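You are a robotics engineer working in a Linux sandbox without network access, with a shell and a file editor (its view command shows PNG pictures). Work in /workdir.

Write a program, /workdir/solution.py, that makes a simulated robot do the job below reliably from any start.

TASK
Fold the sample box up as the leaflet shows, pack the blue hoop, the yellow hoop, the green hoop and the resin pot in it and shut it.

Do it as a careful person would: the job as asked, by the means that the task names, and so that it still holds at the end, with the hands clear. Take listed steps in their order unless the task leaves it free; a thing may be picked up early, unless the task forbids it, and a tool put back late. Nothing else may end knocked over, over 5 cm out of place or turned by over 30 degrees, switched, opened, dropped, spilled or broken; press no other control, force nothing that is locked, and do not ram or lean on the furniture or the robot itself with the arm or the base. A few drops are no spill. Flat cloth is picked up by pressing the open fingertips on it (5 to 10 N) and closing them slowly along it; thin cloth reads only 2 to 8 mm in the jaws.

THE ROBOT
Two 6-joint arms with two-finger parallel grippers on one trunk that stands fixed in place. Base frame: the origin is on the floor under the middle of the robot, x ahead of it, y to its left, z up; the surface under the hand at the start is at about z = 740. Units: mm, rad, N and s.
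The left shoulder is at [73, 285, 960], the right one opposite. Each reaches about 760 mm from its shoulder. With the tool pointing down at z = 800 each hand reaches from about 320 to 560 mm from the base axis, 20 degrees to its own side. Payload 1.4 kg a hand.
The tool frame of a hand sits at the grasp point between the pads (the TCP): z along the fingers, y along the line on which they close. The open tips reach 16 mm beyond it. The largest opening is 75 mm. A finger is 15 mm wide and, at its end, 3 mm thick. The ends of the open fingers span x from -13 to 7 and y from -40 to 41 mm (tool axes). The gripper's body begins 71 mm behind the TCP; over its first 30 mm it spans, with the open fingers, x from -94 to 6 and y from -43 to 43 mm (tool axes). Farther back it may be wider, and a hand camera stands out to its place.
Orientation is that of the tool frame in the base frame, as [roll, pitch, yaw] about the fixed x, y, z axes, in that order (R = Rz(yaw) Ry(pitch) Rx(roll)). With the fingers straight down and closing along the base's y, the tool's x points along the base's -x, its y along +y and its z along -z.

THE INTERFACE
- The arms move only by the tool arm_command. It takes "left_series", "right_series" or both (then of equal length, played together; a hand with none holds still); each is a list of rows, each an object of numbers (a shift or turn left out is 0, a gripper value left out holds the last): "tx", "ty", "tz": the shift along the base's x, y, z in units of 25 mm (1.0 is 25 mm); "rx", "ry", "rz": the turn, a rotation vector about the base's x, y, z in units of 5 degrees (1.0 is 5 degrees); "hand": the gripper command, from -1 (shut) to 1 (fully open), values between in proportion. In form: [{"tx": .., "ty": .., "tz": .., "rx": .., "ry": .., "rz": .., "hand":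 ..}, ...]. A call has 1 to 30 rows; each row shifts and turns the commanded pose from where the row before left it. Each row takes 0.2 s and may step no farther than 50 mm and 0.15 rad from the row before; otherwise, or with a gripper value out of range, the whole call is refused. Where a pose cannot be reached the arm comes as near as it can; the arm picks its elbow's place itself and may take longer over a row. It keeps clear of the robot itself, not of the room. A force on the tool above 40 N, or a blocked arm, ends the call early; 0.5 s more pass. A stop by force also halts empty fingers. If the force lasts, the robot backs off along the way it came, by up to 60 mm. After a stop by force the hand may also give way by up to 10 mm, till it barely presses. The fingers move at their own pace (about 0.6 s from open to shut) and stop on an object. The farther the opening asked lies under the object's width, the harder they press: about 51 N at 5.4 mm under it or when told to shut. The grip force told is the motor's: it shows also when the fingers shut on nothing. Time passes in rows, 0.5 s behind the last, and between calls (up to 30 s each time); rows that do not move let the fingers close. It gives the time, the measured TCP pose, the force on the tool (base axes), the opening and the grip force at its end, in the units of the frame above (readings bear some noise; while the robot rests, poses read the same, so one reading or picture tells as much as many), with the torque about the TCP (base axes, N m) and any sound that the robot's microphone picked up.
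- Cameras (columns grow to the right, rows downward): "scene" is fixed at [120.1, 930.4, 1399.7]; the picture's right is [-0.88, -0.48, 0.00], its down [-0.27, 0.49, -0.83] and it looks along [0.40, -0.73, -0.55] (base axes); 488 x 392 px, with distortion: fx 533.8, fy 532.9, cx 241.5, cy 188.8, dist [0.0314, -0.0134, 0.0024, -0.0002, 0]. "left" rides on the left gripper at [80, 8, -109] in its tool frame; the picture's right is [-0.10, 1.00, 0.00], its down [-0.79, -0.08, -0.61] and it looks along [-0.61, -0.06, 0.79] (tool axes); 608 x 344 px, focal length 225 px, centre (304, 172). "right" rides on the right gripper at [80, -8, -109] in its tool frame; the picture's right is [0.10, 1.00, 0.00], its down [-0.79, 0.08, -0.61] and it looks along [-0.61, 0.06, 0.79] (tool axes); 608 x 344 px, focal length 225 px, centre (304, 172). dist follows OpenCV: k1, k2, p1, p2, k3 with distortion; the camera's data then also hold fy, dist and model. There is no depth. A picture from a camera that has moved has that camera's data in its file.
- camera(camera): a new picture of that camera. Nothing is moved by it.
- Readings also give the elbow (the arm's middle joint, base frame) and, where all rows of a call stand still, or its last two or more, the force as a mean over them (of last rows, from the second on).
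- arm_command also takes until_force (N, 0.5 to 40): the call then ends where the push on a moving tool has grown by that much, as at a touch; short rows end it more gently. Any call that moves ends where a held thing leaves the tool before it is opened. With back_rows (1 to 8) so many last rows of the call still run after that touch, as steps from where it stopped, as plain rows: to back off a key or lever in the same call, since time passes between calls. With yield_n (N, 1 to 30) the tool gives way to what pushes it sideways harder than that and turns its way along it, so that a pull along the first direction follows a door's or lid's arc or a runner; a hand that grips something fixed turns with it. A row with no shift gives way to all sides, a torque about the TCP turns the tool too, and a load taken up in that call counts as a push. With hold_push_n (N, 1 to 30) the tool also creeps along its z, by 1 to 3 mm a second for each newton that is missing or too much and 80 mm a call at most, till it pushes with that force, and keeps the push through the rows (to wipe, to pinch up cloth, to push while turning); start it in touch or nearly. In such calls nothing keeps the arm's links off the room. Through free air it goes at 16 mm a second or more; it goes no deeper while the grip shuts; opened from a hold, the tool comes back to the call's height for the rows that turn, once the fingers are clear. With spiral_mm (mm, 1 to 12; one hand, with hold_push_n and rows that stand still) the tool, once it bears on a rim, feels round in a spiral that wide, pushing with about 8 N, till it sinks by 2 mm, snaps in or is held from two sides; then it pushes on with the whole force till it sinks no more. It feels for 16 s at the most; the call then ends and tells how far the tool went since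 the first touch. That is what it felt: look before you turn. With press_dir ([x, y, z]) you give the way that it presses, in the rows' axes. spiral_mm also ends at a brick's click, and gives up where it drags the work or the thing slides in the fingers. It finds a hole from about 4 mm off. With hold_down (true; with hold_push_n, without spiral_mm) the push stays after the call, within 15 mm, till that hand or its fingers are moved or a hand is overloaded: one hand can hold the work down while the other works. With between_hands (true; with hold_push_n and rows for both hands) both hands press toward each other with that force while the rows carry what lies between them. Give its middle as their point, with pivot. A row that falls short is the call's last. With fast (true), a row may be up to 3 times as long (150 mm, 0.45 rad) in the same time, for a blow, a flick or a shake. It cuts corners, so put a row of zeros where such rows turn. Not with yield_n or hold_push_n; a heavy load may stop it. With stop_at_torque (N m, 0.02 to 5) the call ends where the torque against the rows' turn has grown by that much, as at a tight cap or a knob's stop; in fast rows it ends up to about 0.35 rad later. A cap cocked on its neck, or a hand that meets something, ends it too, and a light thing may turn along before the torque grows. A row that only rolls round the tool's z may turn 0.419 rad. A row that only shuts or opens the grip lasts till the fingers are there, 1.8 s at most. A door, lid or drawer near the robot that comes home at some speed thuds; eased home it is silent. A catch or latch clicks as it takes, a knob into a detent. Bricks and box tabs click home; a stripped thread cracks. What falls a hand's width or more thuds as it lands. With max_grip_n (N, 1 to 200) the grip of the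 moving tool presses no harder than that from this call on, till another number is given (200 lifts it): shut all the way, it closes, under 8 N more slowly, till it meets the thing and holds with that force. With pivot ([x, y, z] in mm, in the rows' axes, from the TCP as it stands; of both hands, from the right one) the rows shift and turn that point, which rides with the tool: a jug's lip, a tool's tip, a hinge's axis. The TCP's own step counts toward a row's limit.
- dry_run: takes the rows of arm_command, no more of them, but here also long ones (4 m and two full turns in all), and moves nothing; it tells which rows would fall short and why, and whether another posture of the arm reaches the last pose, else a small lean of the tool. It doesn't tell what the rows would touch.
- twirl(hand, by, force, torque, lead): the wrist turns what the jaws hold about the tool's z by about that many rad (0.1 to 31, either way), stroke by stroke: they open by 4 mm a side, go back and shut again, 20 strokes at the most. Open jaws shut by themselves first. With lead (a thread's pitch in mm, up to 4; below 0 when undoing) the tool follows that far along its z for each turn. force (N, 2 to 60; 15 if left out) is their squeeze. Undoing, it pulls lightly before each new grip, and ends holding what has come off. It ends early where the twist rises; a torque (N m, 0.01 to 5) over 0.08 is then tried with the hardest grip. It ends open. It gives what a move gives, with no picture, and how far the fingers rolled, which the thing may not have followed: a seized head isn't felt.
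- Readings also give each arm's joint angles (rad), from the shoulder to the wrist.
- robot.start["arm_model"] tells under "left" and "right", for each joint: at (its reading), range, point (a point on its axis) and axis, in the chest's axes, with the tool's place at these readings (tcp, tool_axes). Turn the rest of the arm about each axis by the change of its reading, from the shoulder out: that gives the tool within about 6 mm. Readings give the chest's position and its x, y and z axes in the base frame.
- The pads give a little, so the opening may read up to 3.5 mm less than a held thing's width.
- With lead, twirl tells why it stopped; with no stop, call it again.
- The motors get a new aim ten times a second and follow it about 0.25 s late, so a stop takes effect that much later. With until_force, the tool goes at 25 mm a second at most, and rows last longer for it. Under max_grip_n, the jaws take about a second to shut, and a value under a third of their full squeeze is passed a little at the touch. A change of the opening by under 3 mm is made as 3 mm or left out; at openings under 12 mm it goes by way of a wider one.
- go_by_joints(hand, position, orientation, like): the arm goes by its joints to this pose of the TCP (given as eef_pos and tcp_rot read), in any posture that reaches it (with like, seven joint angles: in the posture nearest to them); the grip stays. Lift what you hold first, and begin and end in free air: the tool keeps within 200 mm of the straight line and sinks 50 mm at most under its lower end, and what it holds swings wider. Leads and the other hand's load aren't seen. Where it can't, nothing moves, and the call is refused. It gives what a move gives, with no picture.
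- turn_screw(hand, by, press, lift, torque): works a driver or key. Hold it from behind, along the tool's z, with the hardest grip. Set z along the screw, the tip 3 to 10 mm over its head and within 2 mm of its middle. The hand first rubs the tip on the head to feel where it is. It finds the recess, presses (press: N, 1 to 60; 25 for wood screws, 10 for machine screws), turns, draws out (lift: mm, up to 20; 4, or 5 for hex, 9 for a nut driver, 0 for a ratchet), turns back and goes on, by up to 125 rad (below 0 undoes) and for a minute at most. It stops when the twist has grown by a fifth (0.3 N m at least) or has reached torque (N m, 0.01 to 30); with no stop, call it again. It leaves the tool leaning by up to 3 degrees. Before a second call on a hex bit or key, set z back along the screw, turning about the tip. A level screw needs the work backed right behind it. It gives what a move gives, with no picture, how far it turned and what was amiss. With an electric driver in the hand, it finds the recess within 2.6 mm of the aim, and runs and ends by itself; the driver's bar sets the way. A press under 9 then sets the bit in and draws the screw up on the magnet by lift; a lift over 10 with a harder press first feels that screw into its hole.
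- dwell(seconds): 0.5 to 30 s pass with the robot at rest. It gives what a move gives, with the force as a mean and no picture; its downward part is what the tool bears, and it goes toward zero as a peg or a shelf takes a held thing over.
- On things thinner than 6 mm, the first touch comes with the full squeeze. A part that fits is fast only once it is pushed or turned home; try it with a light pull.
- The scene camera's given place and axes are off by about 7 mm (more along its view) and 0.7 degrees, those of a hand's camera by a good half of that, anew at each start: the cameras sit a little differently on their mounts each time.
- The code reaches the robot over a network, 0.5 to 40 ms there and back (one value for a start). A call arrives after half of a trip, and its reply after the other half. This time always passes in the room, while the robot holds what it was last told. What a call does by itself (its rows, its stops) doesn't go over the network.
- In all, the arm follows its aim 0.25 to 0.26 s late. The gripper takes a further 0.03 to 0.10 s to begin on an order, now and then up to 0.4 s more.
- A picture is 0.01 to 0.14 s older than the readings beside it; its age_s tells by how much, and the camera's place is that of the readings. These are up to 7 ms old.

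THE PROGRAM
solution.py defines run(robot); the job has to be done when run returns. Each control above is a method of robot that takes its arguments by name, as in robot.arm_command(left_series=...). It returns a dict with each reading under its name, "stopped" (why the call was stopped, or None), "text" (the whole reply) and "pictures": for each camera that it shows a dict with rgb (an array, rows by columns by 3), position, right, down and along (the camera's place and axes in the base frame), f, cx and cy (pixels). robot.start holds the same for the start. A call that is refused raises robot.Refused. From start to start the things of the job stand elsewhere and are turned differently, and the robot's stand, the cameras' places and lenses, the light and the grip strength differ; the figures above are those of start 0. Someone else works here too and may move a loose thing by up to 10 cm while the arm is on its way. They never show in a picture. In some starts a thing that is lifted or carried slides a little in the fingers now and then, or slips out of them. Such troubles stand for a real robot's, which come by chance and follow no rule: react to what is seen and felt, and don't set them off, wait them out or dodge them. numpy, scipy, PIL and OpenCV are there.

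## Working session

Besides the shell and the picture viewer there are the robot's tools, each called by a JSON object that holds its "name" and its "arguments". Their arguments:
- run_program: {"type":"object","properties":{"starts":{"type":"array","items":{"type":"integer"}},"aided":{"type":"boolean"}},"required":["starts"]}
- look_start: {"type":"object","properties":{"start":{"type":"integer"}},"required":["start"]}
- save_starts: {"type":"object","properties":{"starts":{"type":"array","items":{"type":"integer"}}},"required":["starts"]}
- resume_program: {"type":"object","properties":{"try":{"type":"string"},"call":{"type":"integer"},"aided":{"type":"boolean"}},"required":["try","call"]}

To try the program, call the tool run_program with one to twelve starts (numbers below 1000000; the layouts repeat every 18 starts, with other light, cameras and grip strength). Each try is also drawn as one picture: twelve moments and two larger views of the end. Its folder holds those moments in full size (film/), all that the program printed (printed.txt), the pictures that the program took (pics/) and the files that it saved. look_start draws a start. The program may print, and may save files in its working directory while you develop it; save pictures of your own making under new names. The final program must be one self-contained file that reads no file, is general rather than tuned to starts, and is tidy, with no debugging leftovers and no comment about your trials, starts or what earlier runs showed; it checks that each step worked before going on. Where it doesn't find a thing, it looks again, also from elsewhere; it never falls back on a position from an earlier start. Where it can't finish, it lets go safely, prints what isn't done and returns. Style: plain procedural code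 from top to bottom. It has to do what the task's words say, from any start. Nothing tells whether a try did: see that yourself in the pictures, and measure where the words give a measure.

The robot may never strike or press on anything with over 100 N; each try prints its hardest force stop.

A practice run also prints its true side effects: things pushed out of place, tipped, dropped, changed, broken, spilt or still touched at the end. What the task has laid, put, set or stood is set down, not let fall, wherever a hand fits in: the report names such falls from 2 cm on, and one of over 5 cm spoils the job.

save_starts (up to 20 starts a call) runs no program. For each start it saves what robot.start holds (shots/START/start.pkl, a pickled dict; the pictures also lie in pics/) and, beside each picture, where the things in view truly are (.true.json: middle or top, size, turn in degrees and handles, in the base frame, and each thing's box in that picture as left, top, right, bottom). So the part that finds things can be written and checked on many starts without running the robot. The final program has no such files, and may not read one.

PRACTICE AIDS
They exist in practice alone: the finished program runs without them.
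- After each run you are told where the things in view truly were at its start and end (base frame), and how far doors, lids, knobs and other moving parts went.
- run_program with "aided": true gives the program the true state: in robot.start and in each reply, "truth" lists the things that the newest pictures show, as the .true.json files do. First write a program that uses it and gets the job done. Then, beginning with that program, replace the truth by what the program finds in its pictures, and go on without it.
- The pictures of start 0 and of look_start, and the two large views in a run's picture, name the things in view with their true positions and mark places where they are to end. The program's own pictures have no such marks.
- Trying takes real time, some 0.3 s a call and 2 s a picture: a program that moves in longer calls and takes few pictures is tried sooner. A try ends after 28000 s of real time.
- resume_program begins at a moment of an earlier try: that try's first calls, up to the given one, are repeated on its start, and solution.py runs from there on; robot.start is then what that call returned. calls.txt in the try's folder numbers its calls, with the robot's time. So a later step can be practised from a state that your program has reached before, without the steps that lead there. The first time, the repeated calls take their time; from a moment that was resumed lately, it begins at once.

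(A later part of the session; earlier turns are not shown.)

View /workdir/v/b.png

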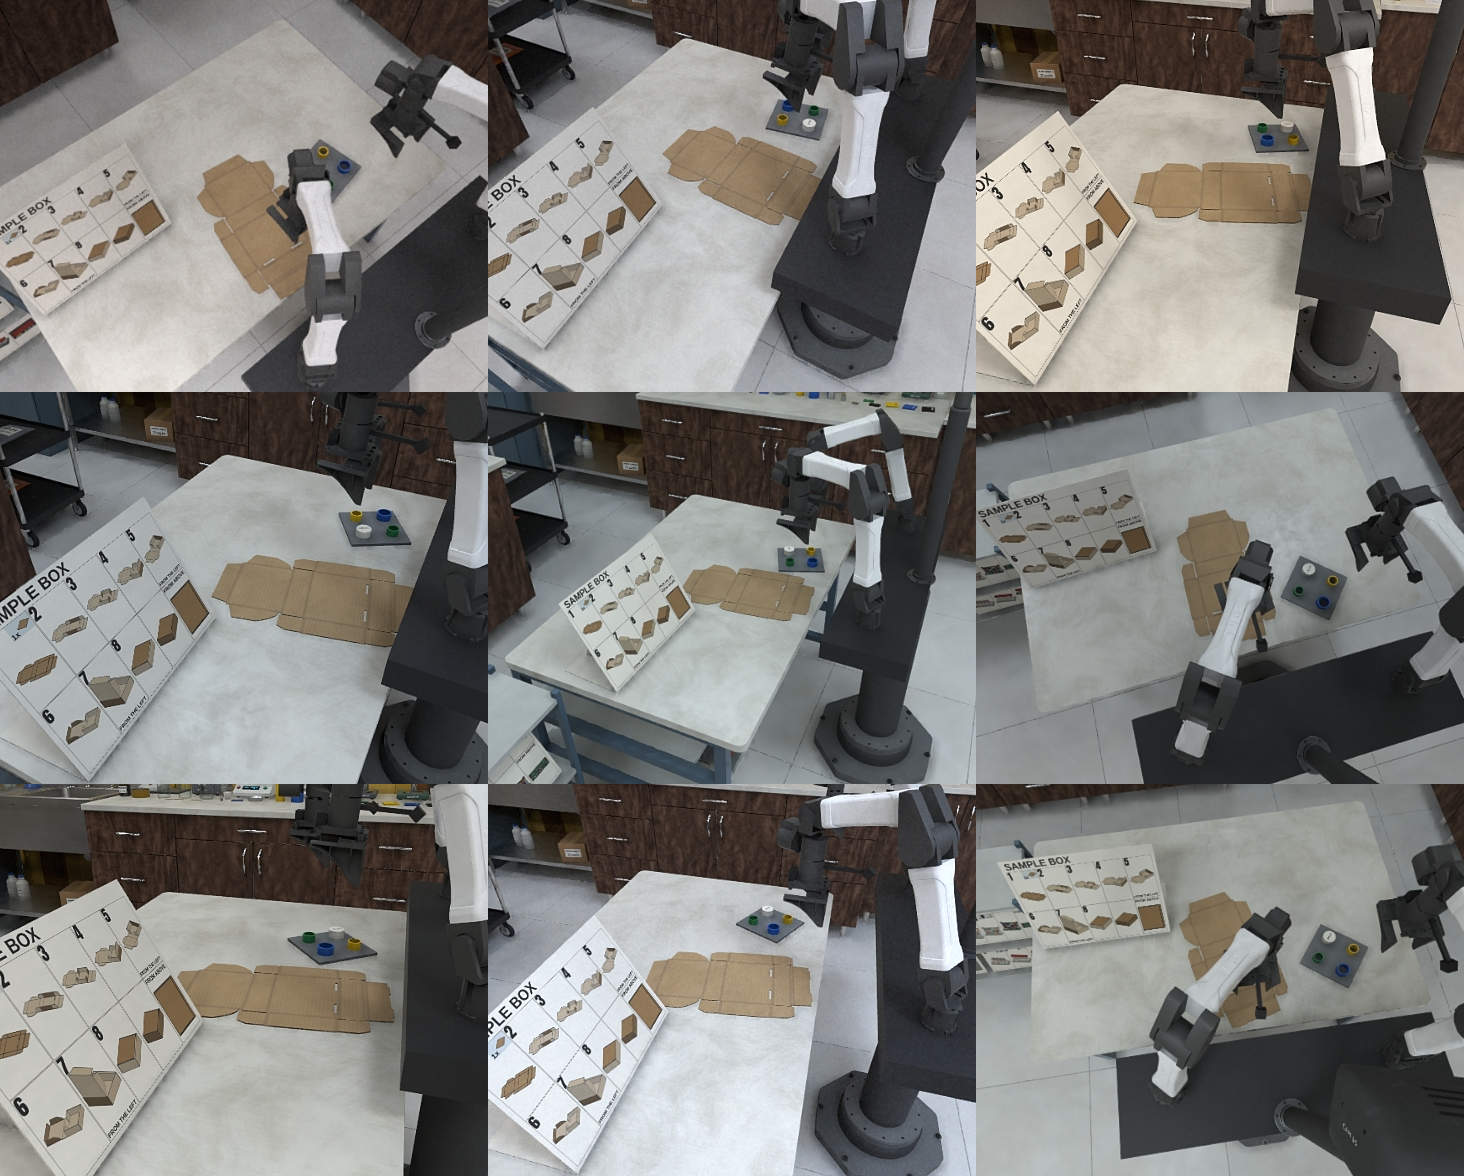

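```bash
cd /workdir; python3 -c "
import json,pickle
for i in range(18):
    T={}
    for c in ['scene','left','right']:
        for t in json.load(open(f'shots/{i}/pics/000_{c}.true.json'))['things']: T[t['name']]=t
    s=pickle.load(open(f'shots/{i}/start.pkl','rb'))
    print(i,'L',s['left_eef_pos'],'R',s['right_eef_pos'],s['chest position'],s['pictures']['scene']['position'])
    print('     ',end='')
    for n in ['sample box','sample board','blue hoop','yellow hoop','green hoop','resin pot']:
        t=T.get(n)
        if t: print(n.split()[0 if 'hoop' in n else 1],[int(x) for x in t.get('centre',t.get('top'))],int(t['size'][0]),int(t['yaw']),end=' | ')
    print()
print(s.keys())
"

```

```text
0 L [273.8, 13.9, 952.8] R [298.1, -259.4, 982.4] [-0.1, 0.0, 960.2] [ 120.1  930.4 1399.7]
     box [375, 17, 741] 173 -80 | board [381, -246, 744] 160 169 | blue [428, -212, 758] 40 169 | yellow [350, -197, 758] 32 169 | green [413, -295, 758] 32 169 | pot [334, -280, 759] 40 169 | 
1 L [297.9, 149.9, 1022.1] R [257.4, -461.6, 1016.1] [-0.1, 0.0, 959.9] [  14.4  469.7 2219.9]
     box [420, 187, 741] 173 -96 | blue [488, -95, 758] 40 -114 | yellow [455, -168, 758] 32 -114 | green [564, -130, 758] 32 -114 | pot [531, -202, 759] 40 -114 | 
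2 L [316.6, 105.8, 952.8] R [356.1, -171.0, 952.9] [-0.1, -0.0, 960.1] [  78.3  920.  1625.8]
     box [311, 146, 741] 173 -92 | board [272, -108, 744] 160 -1 | blue [232, -150, 758] 40 -1 | yellow [312, -151, 758] 32 -1 | green [233, -66, 758] 32 -1 | pot [313, -67, 759] 40 -1 | 
3 L [301.4, 144.4, 976.7] R [362.3, -157.5, 953.1] [0.1, 0.0, 960.0] [ 223.3  948.5 1508.8]
     box [456, 174, 741] 173 -77 | board [477, -133, 744] 160 -64 | blue [422, -115, 758] 40 -64 | yellow [457, -187, 758] 32 -64 | green [498, -78, 758] 32 -64 | pot [533, -150, 759] 40 -64 | 
4 L [274.4, 14.1, 952.9] R [334.5, -337.5, 952.5] [-0.1, 0.1, 959.8] [  64.8  880.9 1388. ]
     box [332, 39, 741] 173 -95 | board [398, -266, 744] 160 150 | blue [453, -250, 758] 40 150 | yellow [384, -210, 758] 32 150 | green [411, -323, 758] 32 150 | pot [342, -282, 759] 40 150 | 
5 L [272.4, 36.8, 979.9] R [314.5, -239.4, 976.6] [-0.1, -0.2, 959.9] [ 108.9  479.7 1841.2]
     box [360, 105, 741] 173 -127 | board [393, -204, 744] 160 -128 | blue [384, -147, 758] 40 -128 | yellow [335, -210, 758] 32 -128 | green [450, -198, 758] 32 -128 | pot [401, -261, 759] 40 -128 | 
6 L [306.3, 134.4, 1018.1] R [256.0, -463.4, 1007.4] [-0.0, 0.0, 960.1] [-275.  1851.3 1293.3]
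     box [258, 192, 741] 173 -86 | blue [388, -141, 758] 40 95 | yellow [381, -62, 758] 32 95 | green [304, -148, 758] 32 95 | pot [297, -69, 759] 40 95 | 
7 L [310.6, 122.8, 979.0] R [362.6, -156.6, 952.9] [0.1, 0.0, 960.0] [  96.3  387.4 1841.1]
     box [411, 194, 741] 173 -75 | board [423, -158, 744] 160 -172 | blue [457, -110, 758] 40 -172 | yellow [377, -122, 758] 32 -172 | green [469, -194, 758] 32 -172 | pot [389, -205, 759] 40 -172 | 
8 L [288.1, 168.3, 988.5] R [334.1, -515.2, 952.3] [-0.0, 0.2, 959.8] [  64.2  514.3 2249.5]
     box [473, 239, 741] 173 -90 | blue [511, -202, 758] 40 17 | yellow [587, -178, 758] 32 17 | green [486, -122, 758] 32 17 | pot [562, -98, 759] 40 17 | 
9 L [318.6, 107.8, 952.4] R [319.9, -232.1, 1017.1] [0.0, -0.1, 960.2] [  58.9  530.3 2121.5]
     box [417, 118, 741] 173 -96 | blue [447, -202, 758] 40 12 | yellow [526, -185, 758] 32 12 | green [430, -120, 758] 32 12 | pot [508, -103, 759] 40 12 | 
10 L [270.9, 47.1, 985.7] R [294.9, -157.9, 1007.2] [0.0, -0.0, 960.0] [  38.8  842.4 1571.5]
     box [343, 108, 741] 173 -93 | board [340, -183, 744] 160 99 | blue [388, -216, 758] 40 99 | yellow [375, -137, 758] 32 99 | green [305, -229, 758] 32 99 | pot [292, -150, 759] 40 99 | 
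11 L [272.4, -14.5, 953.5] R [329.9, -333.2, 993.7] [-0.1, 0.1, 960.0] [ 168.7  995.8 1399. ]
     box [323, 63, 741] 173 -76 | board [292, -243, 744] 160 -160 | blue [315, -189, 758] 40 -160 | yellow [239, -217, 758] 32 -160 | green [344, -268, 758] 32 -160 | pot [268, -296, 759] 40 -160 | 
12 L [314.3, 114.3, 985.5] R [362.7, -157.1, 953.1] [-0.1, -0.1, 960.1] [ 119.6 1024.8 1452.4]
     box [316, 181, 741] 173 -77 | board [327, -152, 744] 160 30 | blue [313, -209, 758] 40 30 | yellow [382, -168, 758] 32 30 | green [271, -136, 758] 32 30 | pot [340, -96, 759] 40 30 | 
13 L [299.7, 151.8, 1020.7] R [352.8, -177.8, 952.8] [-0.1, 0.1, 960.0] [ -88.4 1567.2 1861.3]
     box [451, 137, 741] 173 -83 | board [397, -114, 744] 160 -68 | blue [343, -93, 758] 40 -68 | yellow [373, -167, 758] 32 -68 | green [421, -61, 758] 32 -68 | pot [451, -136, 759] 40 -68 | 
14 L [326.4, 69.0, 953.3] R [373.5, -298.6, 953.2] [-0.0, -0.0, 960.0] [ 193.1  202.  1858.9]
     box [459, 78, 741] 173 -92 | board [393, -197, 744] 160 -43 | blue [335, -201, 758] 40 -43 | yellow [394, -255, 758] 32 -43 | green [392, -139, 758] 32 -43 | pot [451, -194, 759] 40 -43 | 
15 L [273.5, 26.1, 984.3] R [358.8, -230.9, 952.8] [-0.1, 0.1, 959.9] [ 199.6 1045.2 1240.9]
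     box [352, 97, 741] 173 -83 | board [337, -176, 744] 160 -142 | blue [343, -118, 758] 40 -142 | yellow [280, -167, 758] 32 -142 | green [394, -184, 758] 32 -142 | pot [331, -234, 759] 40 -142 | 
16 L [325.2, 76.4, 953.5] R [307.1, -549.3, 953.7] [0.0, -0.0, 959.9] [ 324.3  986.9 1460.9]
     box [495, 138, 741] 173 -81 | blue [473, -126, 758] 40 -116 | yellow [438, -198, 758] 32 -116 | green [548, -163, 758] 32 -116 | pot [513, -235, 759] 40 -116 | 
17 L [269.4, 44.7, 953.3] R [304.3, -307.1, 1030.6] [-0.2, -0.0, 959.9] [  58.1  158.  1824.6]
     box [396, 63, 741] 173 -78 | board [400, -258, 744] 160 -38 | blue [343, -266, 758] 40 -38 | yellow [405, -316, 758] 32 -38 | green [395, -200, 758] 32 -38 | pot [457, -250, 759] 40 -38 | 
dict_keys(['stopped', 'text', 'clock', 'left_eef_pos', 'left_tcp_rot', 'left_wrist_force', 'left_torque', 'left_opening', 'left_grip_force', 'left_joint angles', 'left_elbow', 'right_eef_pos', 'right_tcp_rot', 'right_wrist_force', 'right_torque', 'right_opening', 'right_grip_force', 'right_joint angles', 'right_elbow', 'chest position', 'chest axes', 'pictures', 'arm_model'])
```

```bash
cd /workdir; cat > dev.py <<'E'
import numpy as np, cv2, pickle, json
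from scipy.spatial.transform import Rotation as Rot
def ray(p,uv):
    uv=np.atleast_2d(np.array(uv,float))
    K=np.array([[p['f'],0,p['cx']],[0,p.get('fy',p['f']),p['cy']],[0,0,1]])
    n=cv2.undistortPoints(uv[:,None],K,np.array(p.get('dist',np.zeros(5)),float))[:,0]
    return n[:,:1]*np.array(p['right'])+n[:,1:]*np.array(p['down'])+np.array(p['along'])
def hit(p,uv,z=740):
    r=ray(p,uv); o=np.array(p['position'])
    return o+r*((z-o[2])/r[:,2:3])
def start(i): return pickle.load(open(f'/workdir/shots/{i}/start.pkl','rb'))
def truth(i):
    T={}
    for c in ['scene','left','right']:
        for t in json.load(open(f'/workdir/shots/{i}/pics/000_{c}.true.json'))['things']: T[t['name']]=t
    return T
def topview(p,x0,x1,y0,y1,s,z=740):
    X,Y=np.meshgrid(np.arange(x1,x0,-s),np.arange(y1,y0,-s),indexing='ij')
    P=np.stack([X,Y,np.full_like(X,z)],-1).reshape(-1,3)-np.array(p['position'])
    C=P@np.array([p['right'],p['down'],p['along']]).T
    n=C[:,:2]/C[:,2:]
    k=np.array(p.get('dist',np.zeros(5)));r2=(n**2).sum(1,keepdims=True)
    x,y=n[:,:1],n[:,1:]
    n=n*(1+k[0]*r2+k[1]*r2**2)+np.hstack([2*k[2]*x*y+k[3]*(r2+2*x*x),k[2]*(r2+2*y*y)+2*k[3]*x*y])
    u=(n[:,0]*p['f']+p['cx']);v=(n[:,1]*p.get('fy',p['f'])+p['cy'])
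    u[C[:,2]<=0]=-9
    return cv2.remap(p['rgb'],u.reshape(X.shape).astype('f4'),v.reshape(X.shape).astype('f4'),cv2.INTER_CUBIC)
E
python3 -c "
from dev import *
ims=[]
for i in range(18):
    p=start(i)['pictures']['scene']
    im=topview(p,0,1100,-700,1000,4.)[:,:,::-1].copy()
    for x in range(0,1101,200): cv2.line(im,(0,int((1100-x)/4)),(8,int((1100-x)/4)),(0,0,255))
    for y in range(-600,1001,200): cv2.line(im,(int((1000-y)/4),267),(int((1000-y)/4),275),(0,0,255) if y else (0,255,0))
    cv2.putText(im,str(i),(5,20),0,.7,(0,0,255),2)
    ims.append(im)
ims+= [ims[0]*0]*2
cv2.imwrite('v/a.png',np.vstack([np.hstack(ims[r*4:r*4+4]) for r in range(5)]))
p=start(0)['pictures']['scene']
print(hit(p,[[190,217],[37,375],[228,60],[478,115],[362,390]]))
"
```

```text
[[ 638.37257876  204.97531779  740.        ]
 [ 621.9629835   632.94851128  740.        ]
 [1027.82665295 -629.61024877  740.        ]
 [ 194.81686503 -584.57987821  740.        ]
 [ 198.79149896  430.98799028  740.        ]]
```

View /workdir/v/a.png

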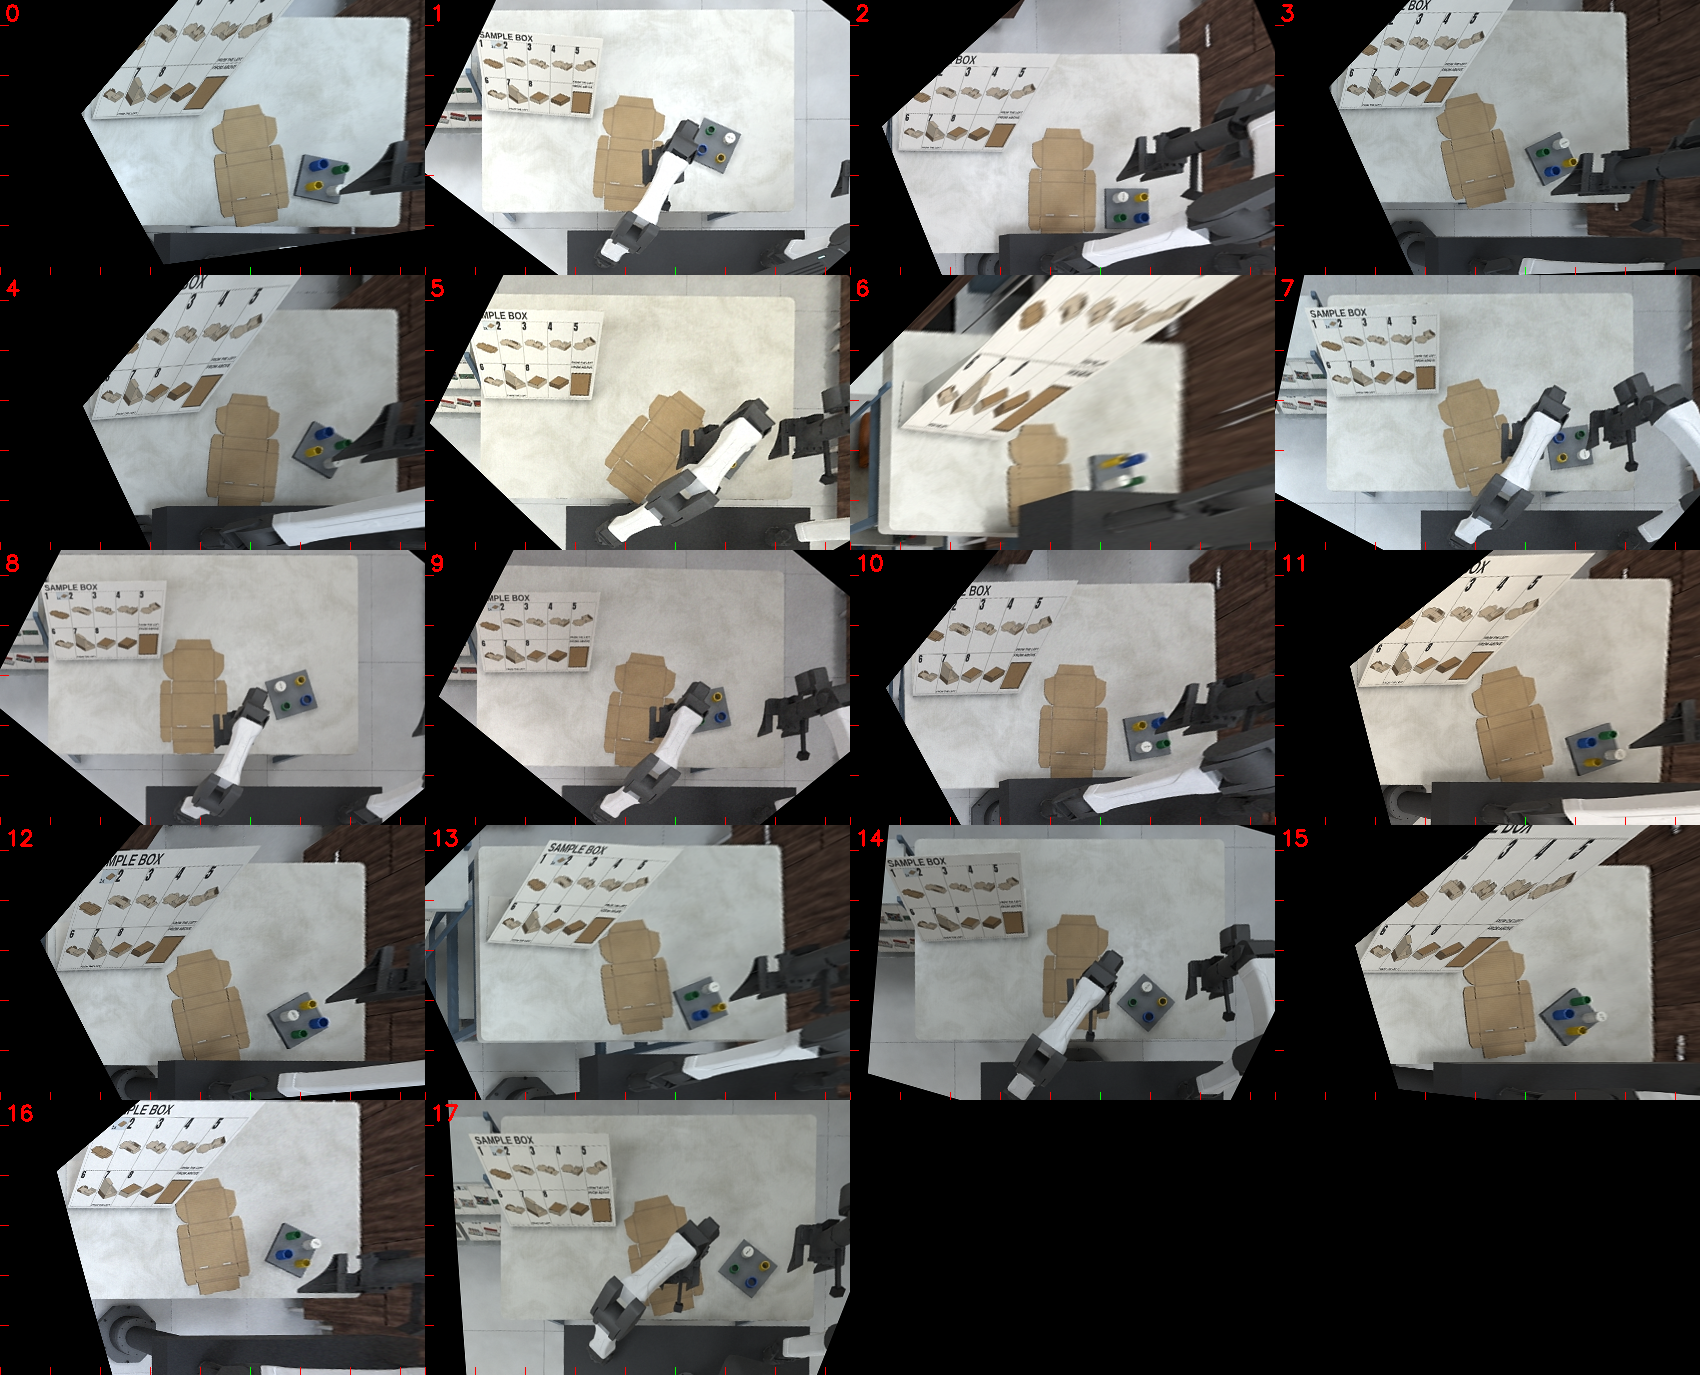

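```bash
cd /workdir; cat > solution.py <<'E'
import numpy as np, os, sys
from scipy.spatial.transform import Rotation as Rot
def run(robot):
    print(os.getcwd(), os.path.exists('/workdir/dev.py'), [m for m in dir(robot) if not m.startswith('_')])
    s=robot.start
    cmd={h:[np.array(s[h+'_eef_pos']),Rot.from_euler('xyz',s[h+'_tcp_rot'])] for h in ('left','right')}
    def tool(yaw,tilt):
        return Rot.from_euler('z',yaw,degrees=True)*Rot.from_euler('y',-tilt,degrees=True)*Rot.from_matrix(np.diag([-1.,1,-1]))
    def move(h,p,R,hand=None):
        p=np.array(p,float); d=p-cmd[h][0]; w=(R*cmd[h][1].inv()).as_rotvec()
        n=int(max(2,np.linalg.norm(d)/25,np.linalg.norm(w)/.1)+1)
        row=dict(zip(['tx','ty','tz','rx','ry','rz'],map(float,np.r_[d/25/n,np.degrees(w)/5/n])))
        if hand is not None: row['hand']=hand
        r=robot.arm_command(**{h+'_series':[row]*n})
        cmd[h]=[p,R]
        print('cmd',p,'got',r[h+'_eef_pos'],np.degrees((Rot.from_euler('xyz',r[h+'_tcp_rot'])*R.inv()).as_rotvec()).round(1),r['stopped'],r['clock'],list(r['pictures']),r[h+'_wrist_force'])
        return r
    r=move('left',[400,200,950],tool(0,0))
    print(r['text']); print(r.get('truth'))
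    for y in (300,420,540):
        for x,z in ((590,880),(560,800)):
            move('left',[x,y,z],tool(0,45))
            robot.camera(camera='left')
    move('left',[400,200,950],tool(0,0))
    for x,y in ((300,20),(400,20),(500,40),(600,60)):
        move('left',[x+60,y,830],tool(0,-10 if x<500 else 0))
        r=robot.camera(camera='left')
    print(r['text'])
    r=robot.dry_run(left_series=[{'tx':2}]*10)
    print(r)
E
```

```text
(no output)
```

{"name": "run_program", "arguments": {"starts": [0], "aided": true}}

```text
start 0: the program ran to its end; ended at 22 s after 23 calls; force stops 0; side effects: none; picture: runs/002_start0/film.png
truly, at the start (base frame, mm): sample box middle [375.0, 17.0, 741.0], turned -80.0 degrees; blue hoop middle [428.0, -212.0, 758.0], turned 169.0 degrees; sample box inside top [377.0, 17.0, 743.0], turned -80.0 degrees; yellow hoop middle [350.0, -197.0, 758.0], turned 169.0 degrees; green hoop middle [413.0, -295.0, 758.0], turned 169.0 degrees; resin pot middle [334.0, -280.0, 759.0], turned 169.0 degrees; sample box front wall middle [283.0, 1.0, 741.0], turned to -0.0 degrees (shut 90.0, open 0.0); sample box wall top middle [256.0, -3.0, 741.0], turned to -0.0 degrees (shut 90.0, open 0.0); sample box inner wall middle [230.0, -8.0, 741.0], turned to -0.0 degrees (shut 90.0, open 0.0); sample box left front ear middle [263.0, 110.0, 741.0], turned to -0.0 degrees (shut 90.0, open 0.0); sample box right front ear middle [300.0, -108.0, 741.0], turned to -0.0 degrees (shut 90.0, open 0.0); sample board middle [381.0, -246.0, 744.0], turned 169.0 degrees; sample box left side middle [357.0, 126.0, 741.0], turned to 0.0 degrees (shut 90.0, open 0.0); sample box right side middle [394.0, -92.0, 741.0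], turned to 0.0 degrees (shut 90.0, open 0.0); sample box back wall middle [467.0, 33.0, 741.0], turned to -0.0 degrees (shut 90.0, open 0.0); sample box left back ear middle [448.0, 141.0, 741.0], turned to 0.0 degrees (shut 90.0, open 0.0)
truly, at the end (base frame, mm): sample box middle [375.0, 17.0, 741.0], turned -80.0 degrees; blue hoop middle [428.0, -212.0, 758.0], turned 169.0 degrees; sample box inside top [377.0, 17.0, 743.0], turned -80.0 degrees; yellow hoop middle [350.0, -197.0, 758.0], turned 169.0 degrees; green hoop middle [413.0, -295.0, 758.0], turned 169.0 degrees; resin pot middle [334.0, -280.0, 759.0], turned 169.0 degrees; sample box back wall middle [467.0, 33.0, 741.0], turned to -0.0 degrees (shut 90.0, open 0.0); sample box right side middle [394.0, -92.0, 741.0], turned to 0.0 degrees (shut 90.0, open 0.0); sample box right back ear middle [485.0, -76.0, 741.0], turned to 0.0 degrees (shut 90.0, open 0.0); sample box left side middle [357.0, 126.0, 741.0], turned to 0.0 degrees (shut 90.0, open 0.0); sample box left back ear middle [448.0, 141.0, 741.0], turned to 0.0 degrees (shut 90.0, open 0.0); sample box lid middle [554.0, 47.0, 741.0], turned to -0.0 degrees (shut 90.0, open 0.0); sample box front wall middle [283.0, 1.0, 741.0], turned to -0.0 degrees (shut 90.0, open 0.0); sample box wall top middle [256.0, -3.0, 741.0], turned to -0.0 degrees (shut 90.0, open 0.0); sample box right lid wing middle [574.0, -51.0, 741.0], turned to 0.0 degrees (shut 90.0, open 0.0); sample box left lid wing middle [540.0, 146.0, 741.0], turned to 0.0 degrees (shut 90.0, open 0.0)
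truly, parts that move: sample box front wall turns from 90 (shut) to 0 (open) degrees: -0 at the start, -0 to -0 on the way, -0 at the end; sample box wall top turns from 90 (shut) to 0 (open) degrees: -0 at the start, -0 to -0 on the way, -0 at the end; sample box inner wall turns from 90 (shut) to 0 (open) degrees: -0 at the start, -0 to -0 on the way, -0 at the end; sample box left front ear turns from 90 (shut) to 0 (open) degrees: -0 at the start, -0 to -0 on the way, -0 at the end; sample box right front ear turns from 90 (shut) to 0 (open) degrees: -0 at the start, -0 to -0 on the way, -0 at the end; sample box left side turns from 90 (shut) to 0 (open) degrees: 0 at the start, 0 to 0 on the way, 0 at the end; sample box right side turns from 90 (shut) to 0 (open) degrees: 0 at the start, 0 to 0 on the way, 0 at the end; sample box back wall turns from 90 (shut) to 0 (open) degrees: -0 at the start, -0 to -0 on the way, -0 at the end
x inside', 'top': [377.0, 17.0, 743.0], 'size': [146.0, 101.0], 'yaw': -80.0}, {'name': 'yellow hoop', 'centre': [350.0, -197.0, 758.0], 'size': [32.0, 32.0, 20.0], 'yaw': 169.0, 'tilt': 0, 'foot_top_z': [748.0, 768.0]}, {'name': 'green hoop', 'centre': [413.0, -295.0, 758.0], 'size': [32.0, 32.0, 20.0], 'yaw': 169.0, 'tilt': 0, 'foot_top_z': [748.0, 768.0]}, {'name': 'resin pot', 'centre': [334.0, -280.0, 759.0], 'size': [40.0, 40.0, 22.0], 'yaw': 169.0, 'tilt': 0, 'foot_top_z': [748.0, 770.0]}, {'name': 'sample box back wall', 'centre': [467.0, 33.0, 741.0], 'moves': 'turns', 'axis': [0.17, -0.99, 0.0], 'pivot': [443.0, 29.0, 741.0], 'now': -0.0, 'shut_open': [90.0, 0.0]}, {'name': 'sample box right back ear', 'centre': [485.0, -76.0, 741.0], 'handles': [[505.0, -69.0, 741.0]], 'moves': 'turns', 'axis': [0.17, -0.99, 0.0], 'pivot':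 [459.0, -82.0, 741.0], 'now': 0.0, 'shut_open': [90.0, 0.0]}, {'name': 'sample box right side', 'centre': [394.0, -92.0, 741.0], 'moves': 'turns', 'axis': [-0.99, -0.17, 0.0], 'pivot': [390.0, -68.0, 741.0], 'now': 0.0, 'shut_open': [90.0, 0.0]}, {'name': 'sample box left back ear', 'centre': [448.0, 141.0, 741.0], 'handles': [[470.0, 135.0, 741.0]], 'moves': 'turns', 'axis': [0.17, -0.99, 0.0], 'pivot': [421.0, 138.0, 741.0], 'now': 0.0, 'shut_open': [90.0, 0.0]}, {'name': 'sample box left side', 'centre': [357.0, 126.0, 741.0], 'moves': 'turns', 'axis': [0.99, 0.17, 0.0], 'pivot': [361.0, 102.0, 741.0], 'now': 0.0, 'shut_open': [90.0, 0.0]}, {'name': 'sample box lid', 'centre': [554.0, 47.0, 741.0], 'moves': 'turns', 'axis': [0.17, -0.99, 0.0], 'pivot': [491.0, 37.0, 741.0], 'now': -0.0, 'shut_open': [90.0, 0.0]}, {'name': 'sample box front wall', 'centre': [283.0, 1.0, 741.0], 'moves': 'turns', 'axis': [-0.17, 0.99, 0.0], 'pivot': [307.0, 5.0, 741.0], 'now': -0.0, 'shut_open': [90.0, 0.0]}, {'name': 'sample box wall top', 'centre': [256.0, -3.0, 741.0], 'moves': 'turns', 'axis': [-0.17, 0.99, 0.0], 'pivot': [260.0, -3.0, 741.0], 'now': -0.0, 'shut_open': [90.0, 0.0]}, {'name': 'sample box right lid wing', 'centre': [574.0, -51.0, 741.0], 'handles': [[587.0, -63.0, 741.0]], 'moves': 'turns', 'axis': [-0.99, -0.17, 0.0], 'pivot': [568.0, -33.0, 741.0], 'now': 0.0, 'shut_open': [90.0, 0.0]}, {'name': 'sample box left lid wing', 'centre': [540.0, 146.0, 741.0], 'handles': [[549.0, 162.0, 741.0]], 'moves': 'turns', 'axis': [0.99, 0.17, 0.0], 'pivot': [540.0, 128.0, 741.0], 'now': 0.0, 'shut_open': [90.0, 0.0]}], 'pictures': {}}
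```

```bash
cd /workdir/runs/002_start0; ls . pics film; cut -c1-330 printed.txt; cat calls.txt | cut -c1-200 | head -8
```

```text
.:
calls.txt
film
film.png
pics
printed.txt
solution.py

film:
00_0s.png
01_0s.png
02_6s.png
03_6s.png
04_6s.png
05_12s.png
06_12s.png
07_19s.png
08_19s.png
09_19s.png
10_22s.png
11_22s.png

pics:
000_left.json
000_left.png
000_right.json
000_right.png
000_scene.json
000_scene.png
003_left.json
003_left.png
006_left.json
006_left.png
008_left.json
008_left.png
010_left.json
010_left.png
012_left.json
012_left.png
015_left.json
015_left.png
019_left.json
019_left.png
021_left.json
021_left.png
023_left.json
023_left.png
025_left.json
025_left.png
/workdir/runs/002_start0 True ['Refused', 'start']
cmd [400. 200. 950.] got [401.3, 199.6, 950.3] [ 0.3 -0.8  1. ] None 2.3 [] [-2.5, 0.8, -1.3]
clock: 2.3
left_eef_pos: [401.3, 199.6, 950.3]
left_tcp_rot: [3.136, 0.014, -3.124]
left_wrist_force: [-2.5, 0.8, -1.3]
left_torque: [0.01, 0.02, 0.0]
left_opening: 75.0
left_grip_force: 0.1
left_joint angles: [0.257, 0.483, 0.0, 1.339, 1.307, 1.58, 0.274]
left_elbow: [197.9, 263.8, 1194.2]
right_eef_pos: [298.1, -259.4, 982.4]
right_tcp_rot: [3.135, 0.003, -3.135]
right_wrist_force: [0.4, 0.2, 0.1]
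right_torque: [-0.01, 0.02, -0.03]
right_opening: 75.0
right_grip_force: 0.0
right_joint angles: [0.141, 0.044, 0.0, 1.772, 1.321, 1.564, 0.133]
right_elbow: [91.0, -296.0, 1224.1]
left joints allow a turn about the tool's z of: [2.443, -1.745]
chest position: [-0.1, 0.0, 960.2]
chest axes: [[1.0, 0.0, 0.0], [0.0, 1.0, 0.0], [0.0, 0.0, 1.0]]
[{'name': 'sample box', 'centre': [375.0, 17.0, 741.0], 'size': [173.0, 138.0, 3.0], 'yaw': -80.0, 'tilt': 0, 'foot_top_z': [740.0, 743.0]}, {'name': 'blue hoop', 'centre': [428.0, -212.0, 758.0], 'size': [40.0, 40.0, 20.0], 'yaw': 169.0, 'tilt': 0, 'foot_top_z': [748.0, 768.0]}, {'name': 'sample box inside', 'top': [377.0, 17.0
cmd [590. 300. 880.] got [582.6, 301.9, 877.9] [0.1 1.8 0.6] None 4.9 [] [-0.7, 1.1, 0.4]
cmd [560. 300. 800.] got [555.4, 301.1, 799.5] [0.1 1.4 0.3] None 6.2 [] [-0.1, 0.7, 1.1]
cmd [590. 420. 880.] got [595.0, 422.5, 884.6] [ 0.7 -1.6  0.9] None 8.0 [] [-2.0, -0.6, 0.3]
cmd [560. 420. 800.] got [555.4, 419.1, 799.5] [-0.2  1.4  0.4] None 9.3 [] [0.1, -1.1, 0.7]
cmd [590. 540. 880.] got [592.8, 544.7, 884.8] [ 1.1 -1.5  0.8] None 11.1 [] [-2.9, -1.7, 0.3]
cmd [560. 540. 800.] got [555.3, 538.3, 799.4] [-0.5  1.3  0.5] None 12.4 [] [-0.1, -0.4, -0.1]
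cmd [400. 200. 950.] got [405.2, 201.6, 949.5] [-0.3 -1.4 -1. ] None 16.4 [] [-1.7, 0.5, -1.3]
cmd [360.  20. 830.] got [361.5, 22.4, 830.2] [ 0.3 -0.4 -0.8] None 18.7 [] [-1.8, 1.7, -0.2]
cmd [460.  20. 830.] got [419.6, 17.2, 828.0] [-0.5 -0.9  0.7] None 19.8 [] [-2.3, 0.7, 0.6]
cmd [560.  40. 830.] got [423.4, 21.5, 829.4] [-0.5  9.   0.4] None 20.8 [] [1.1, -0.4, -0.2]
cmd [660.  60. 830.] got [425.8, 21.6, 830.5] [-0.7  8.6  0.4] None 21.5 [] [0.0, -0.4, 0.7]
taken
{'stopped': None, 'text': 'left hand would fall short: row 1, 2, 3, 4, 5, 6, 7, 8, 9, 10 (row 1: joint 4 at its end (1 is at the shoulder); short by 48.0 mm and 0.0 rad; no clear posture reaches the last pose from here)', 'left hand would fall short': 'row 1, 2, 3, 4, 5, 6, 7, 8, 9, 10 (row 1: joint 4 at its end (1 is at the sho
1 2.3 s arm_command
2 4.9 s arm_command
3 4.9 s camera
4 6.2 s arm_command
5 6.2 s camera
6 8.0 s arm_command
7 8.0 s camera
8 9.3 s arm_command
```

```bash
cd /workdir; python3 -c "
import cv2,numpy as np
ims=[cv2.imread(f'runs/002_start0/pics/{i:03d}_left.png')[::-1,::-1] for i in (3,6,8,10,12,15)]
ims=[cv2.resize(i,None,fx=1.5,fy=1.5,interpolation=cv2.INTER_CUBIC) for i in ims]
cv2.imwrite('v/a.png',np.vstack([np.hstack(ims[r*2:r*2+2]) for r in range(3)]))
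"
```

```text
(no output)
```

View /workdir/v/a.png

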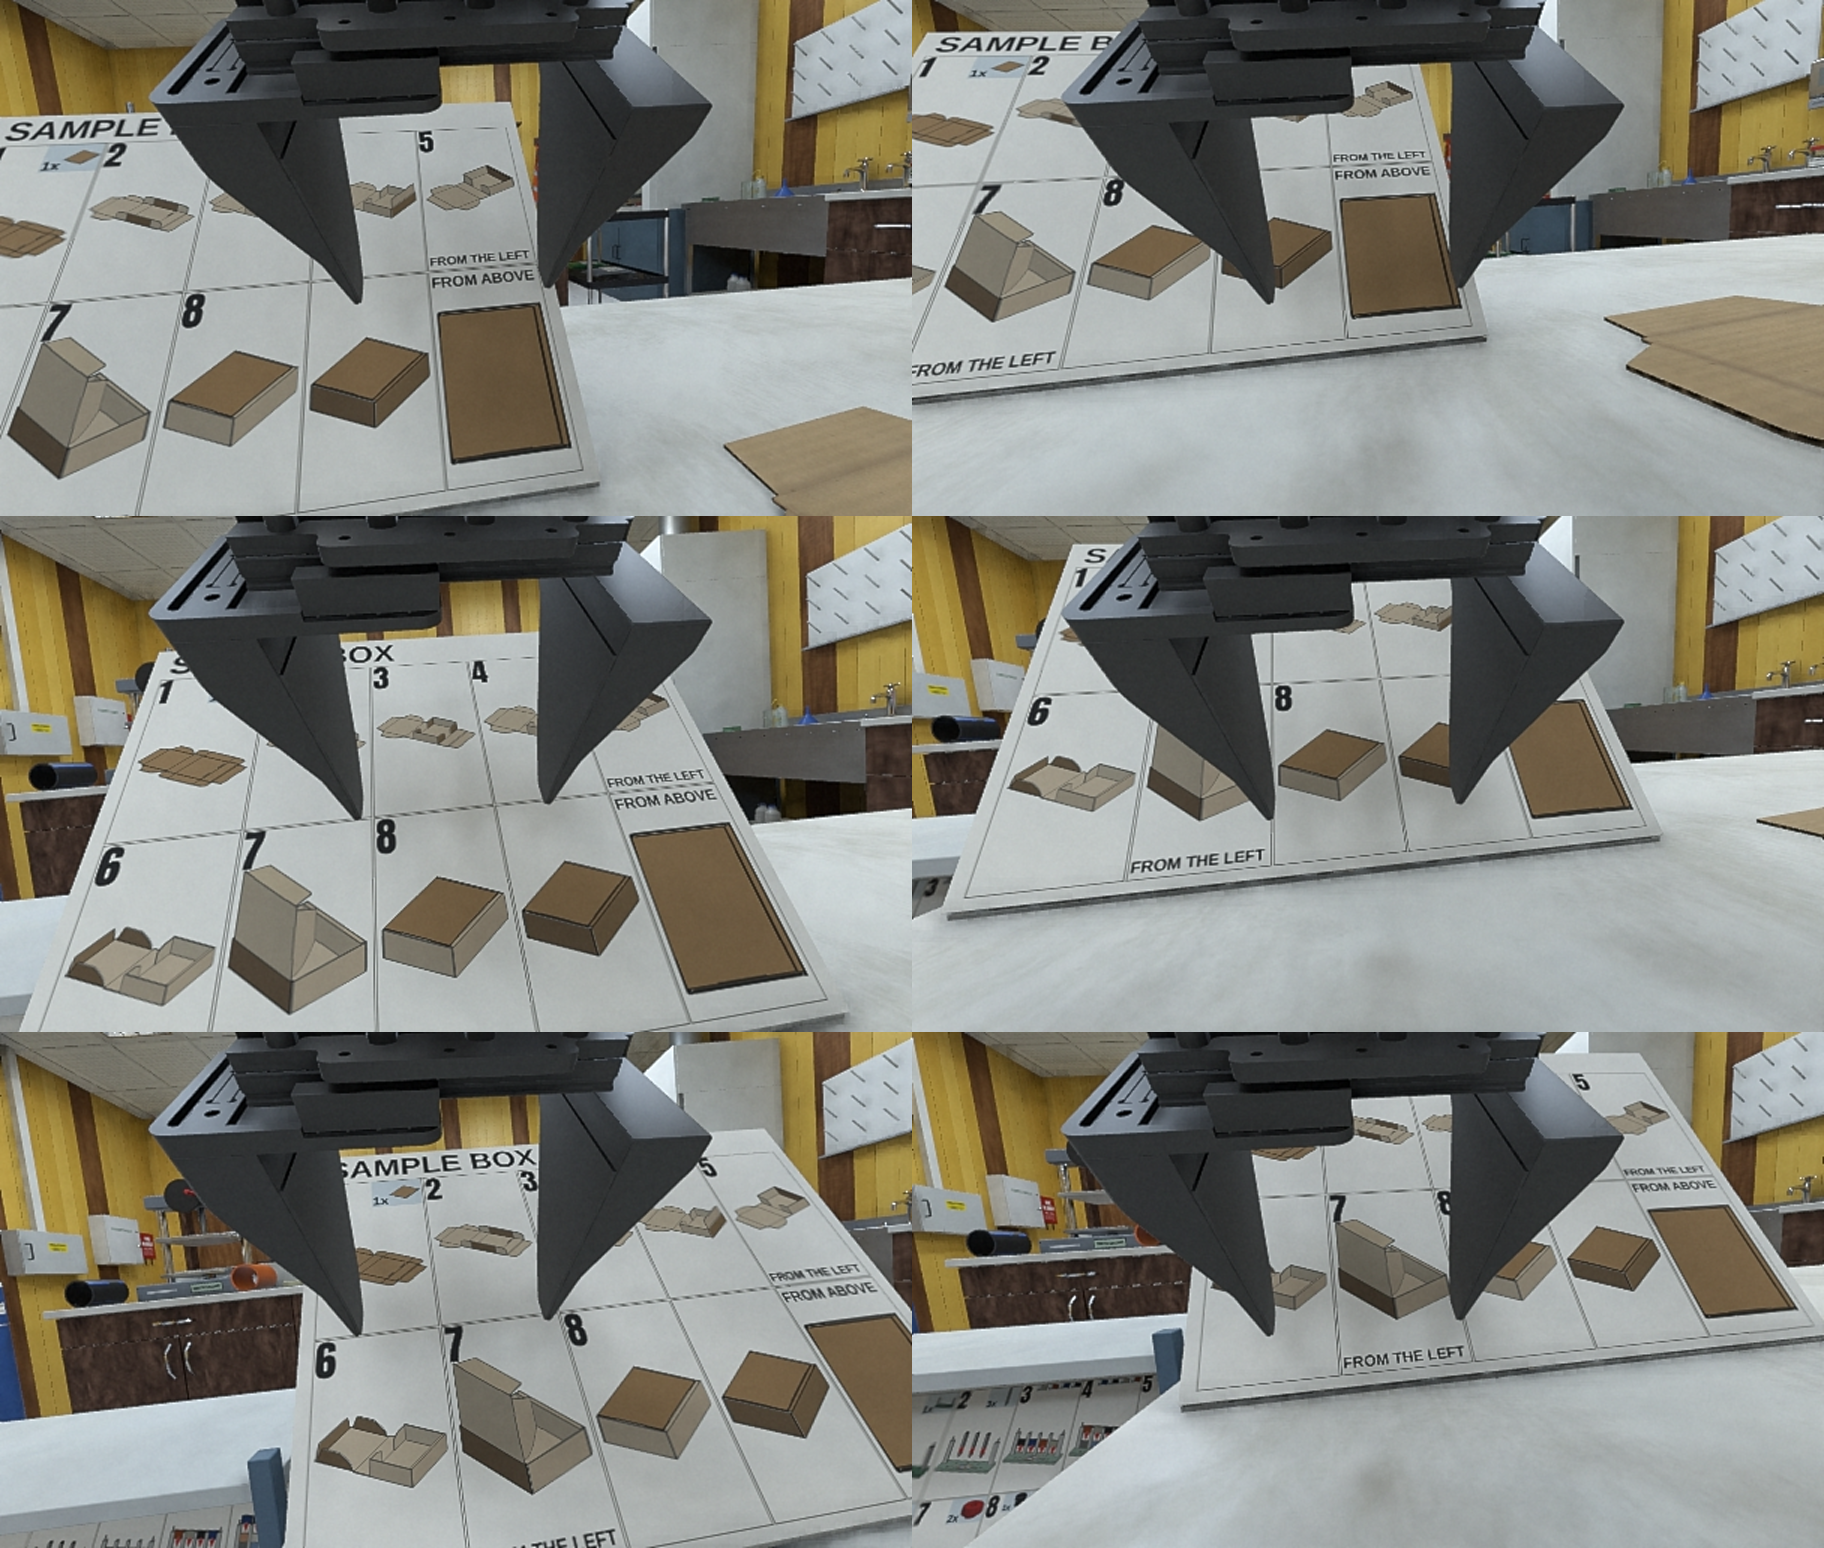

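```bash
cd /workdir; cat > kin.py <<'E'
import numpy as np
from scipy.spatial.transform import Rotation as Rot
LO=np.array([-2.583,-1.536,0.035,-1.536,0.035,-2.059]); HI=np.array([3.019,2.059,3.054,1.536,3.107,2.059])
def rx(a): c,s=np.cos(a),np.sin(a); return np.array([[1,0,0],[0,c,-s],[0,s,c]])
def ry(a): c,s=np.cos(a),np.sin(a); return np.array([[c,0,s],[0,1,0],[-s,0,c]])
def rz(a): c,s=np.cos(a),np.sin(a); return np.array([[c,-s,0],[s,c,0],[0,0,1]])
SG={'left':-1,'right':1}
FORE=np.hypot(245,60); BEND=np.arctan2(60,245)
def fk(h,q,full=False):
    g=SG[h]; b=np.array([60,-300*g,960.]); A=rz(g*q[0])
    s=b+A@[20,0,0]; e=s+A@ry(q[1])@[0,0,264]; w=e+A@ry(q[1]+q[2]-BEND)@[0,0,FORE]
    B=A@ry(q[1]+q[2]+q[3]); c=w+B@[0,0,74]
    R=B@rx(g*(q[4]-np.pi/2))@rz(g*q[5])
    p=c+R@[43,0,166.6]
    return (p,R,(s,e,w,c)) if full else (p,R)
def ik(h,p,R):
    g=SG[h]; c=np.asarray(p)-R@[43,0,166.6]-[60,-300*g,960.]
    a=np.arctan2(c[1],c[0]); M=rz(-a)@R; z=M[:,2]
    pit=np.arctan2(z[0],z[2])%(2*np.pi); b=-np.arcsin(np.clip(z[1],-1,1))
    N=rx(-b)@ry(-pit)@M
    r=np.hypot(c[0],c[1])-20-74*np.sin(pit); zz=c[2]-74*np.cos(pit); d=np.hypot(r,zz)
    k=(d*d-264**2-FORE**2)/(2*264*FORE); e=np.arccos(np.clip(k,-1,1))
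    q2=np.arctan2(r,zz)-np.arctan2(FORE*np.sin(e),264+FORE*np.cos(e)); q3=e+BEND
    q=np.array([g*a,q2,q3,pit-q2-q3,np.pi/2+g*b,g*np.arctan2(N[1,0],N[0,0])])
    return q,min((q-LO).min(),(HI-q).min(),(264+FORE-d)/100)
if __name__=='__main__':
    from dev import *
    for i in (0,1,8,16):
        s=start(i)
        for h in SG:
            q=np.delete(s[h+'_joint angles'],2); p,R=fk(h,q); R0=Rot.from_euler('xyz',s[h+'_tcp_rot'])
            print(h,(p-s[h+'_eef_pos']).round(1),np.degrees((Rot.from_matrix(R)*R0.inv()).as_rotvec()).round(2),(ik(h,p,R)[0]-q).round(4))
    print(fk('left',[0.257, 0.483, 1.339, 1.307, 1.58, 0.274]),Rot.from_euler('xyz',[3.136, 0.014, -3.124]).as_matrix())
E
python3 kin.py; python3 -c "
from dev import *
for i in (0,5): print(start(i)['arm_model']['left']['point'],start(i)['arm_model']['left']['range'])"
```

```text
left [ 0.9 -0.2 -0.2] [-0.11 -0.03 -0.02] [ 0.  0. -0. -0.  0.  0.]
right [ 0.9 -0.1 -0.7] [-0.07 -0.05  0.08] [-0.  0. -0.  0.  0. -0.]
left [ 1.1 -0.1 -0.4] [-0.   -0.11 -0.02] [ 0.  0.  0. -0.  0.  0.]
right [ 1.4 -0.4 -0.2] [-0.06 -0.06  0.03] [ 0. -0.  0. -0.  0.  0.]
left [0.8 0.  0.1] [ 0.04 -0.02 -0.02] [ 0. -0. -0.  0.  0.  0.]
right [ 1.3 -0.4 -0.2] [-0.02 -0.05  0.09] [ 0. -0.  0. -0.  0.  0.]
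left [ 0.6 -0.2 -0.5] [-0.04  0.03 -0.02] [ 0.  0. -0.  0.  0.  0.]
right [ 1.2 -0.2 -0.4] [0.   0.07 0.15] [ 0.  0. -0.  0.  0.  0.]
(array([402.19928325, 199.62164316, 949.81483962]), array([[-0.99974844, -0.0170967 ,  0.01451759],
       [-0.01701547,  0.99983898,  0.00570069],
       [-0.01461272,  0.00545223, -0.99987836]])) [[-0.99974727 -0.01766975  0.01389877]
 [-0.01759002  0.99982824  0.00583803]
 [-0.01399954  0.00559208 -0.99988636]]
[[60.0, 300.0, -40.9], [73.3, 285.1, 0.0], [73.3, 285.1, 0.0], [147.9, 202.0, 239.2], [316.3, 14.3, 233.4], [343.0, -15.5, 159.7], [316.9, 13.8, 124.1]] [[-2.58309, 3.01942], [-1.53589, 2.05949], [0.0, 0.0], [0.03491, 3.05433], [-1.53589, 1.53589], [0.03491, 3.10669], [-2.05949, 2.05949]]
[[60.0, 300.0, -40.9], [73.9, 285.6, 0.0], [73.9, 285.6, 0.0], [139.0, 218.2, 246.8], [314.1, 37.2, 260.8], [342.1, 8.3, 187.1], [315.0, 36.6, 151.5]] [[-2.58309, 3.01942], [-1.53589, 2.05949], [0.0, 0.0], [0.03491, 3.05433], [-1.53589, 1.53589], [0.03491, 3.10669], [-2.05949, 2.05949]]
```

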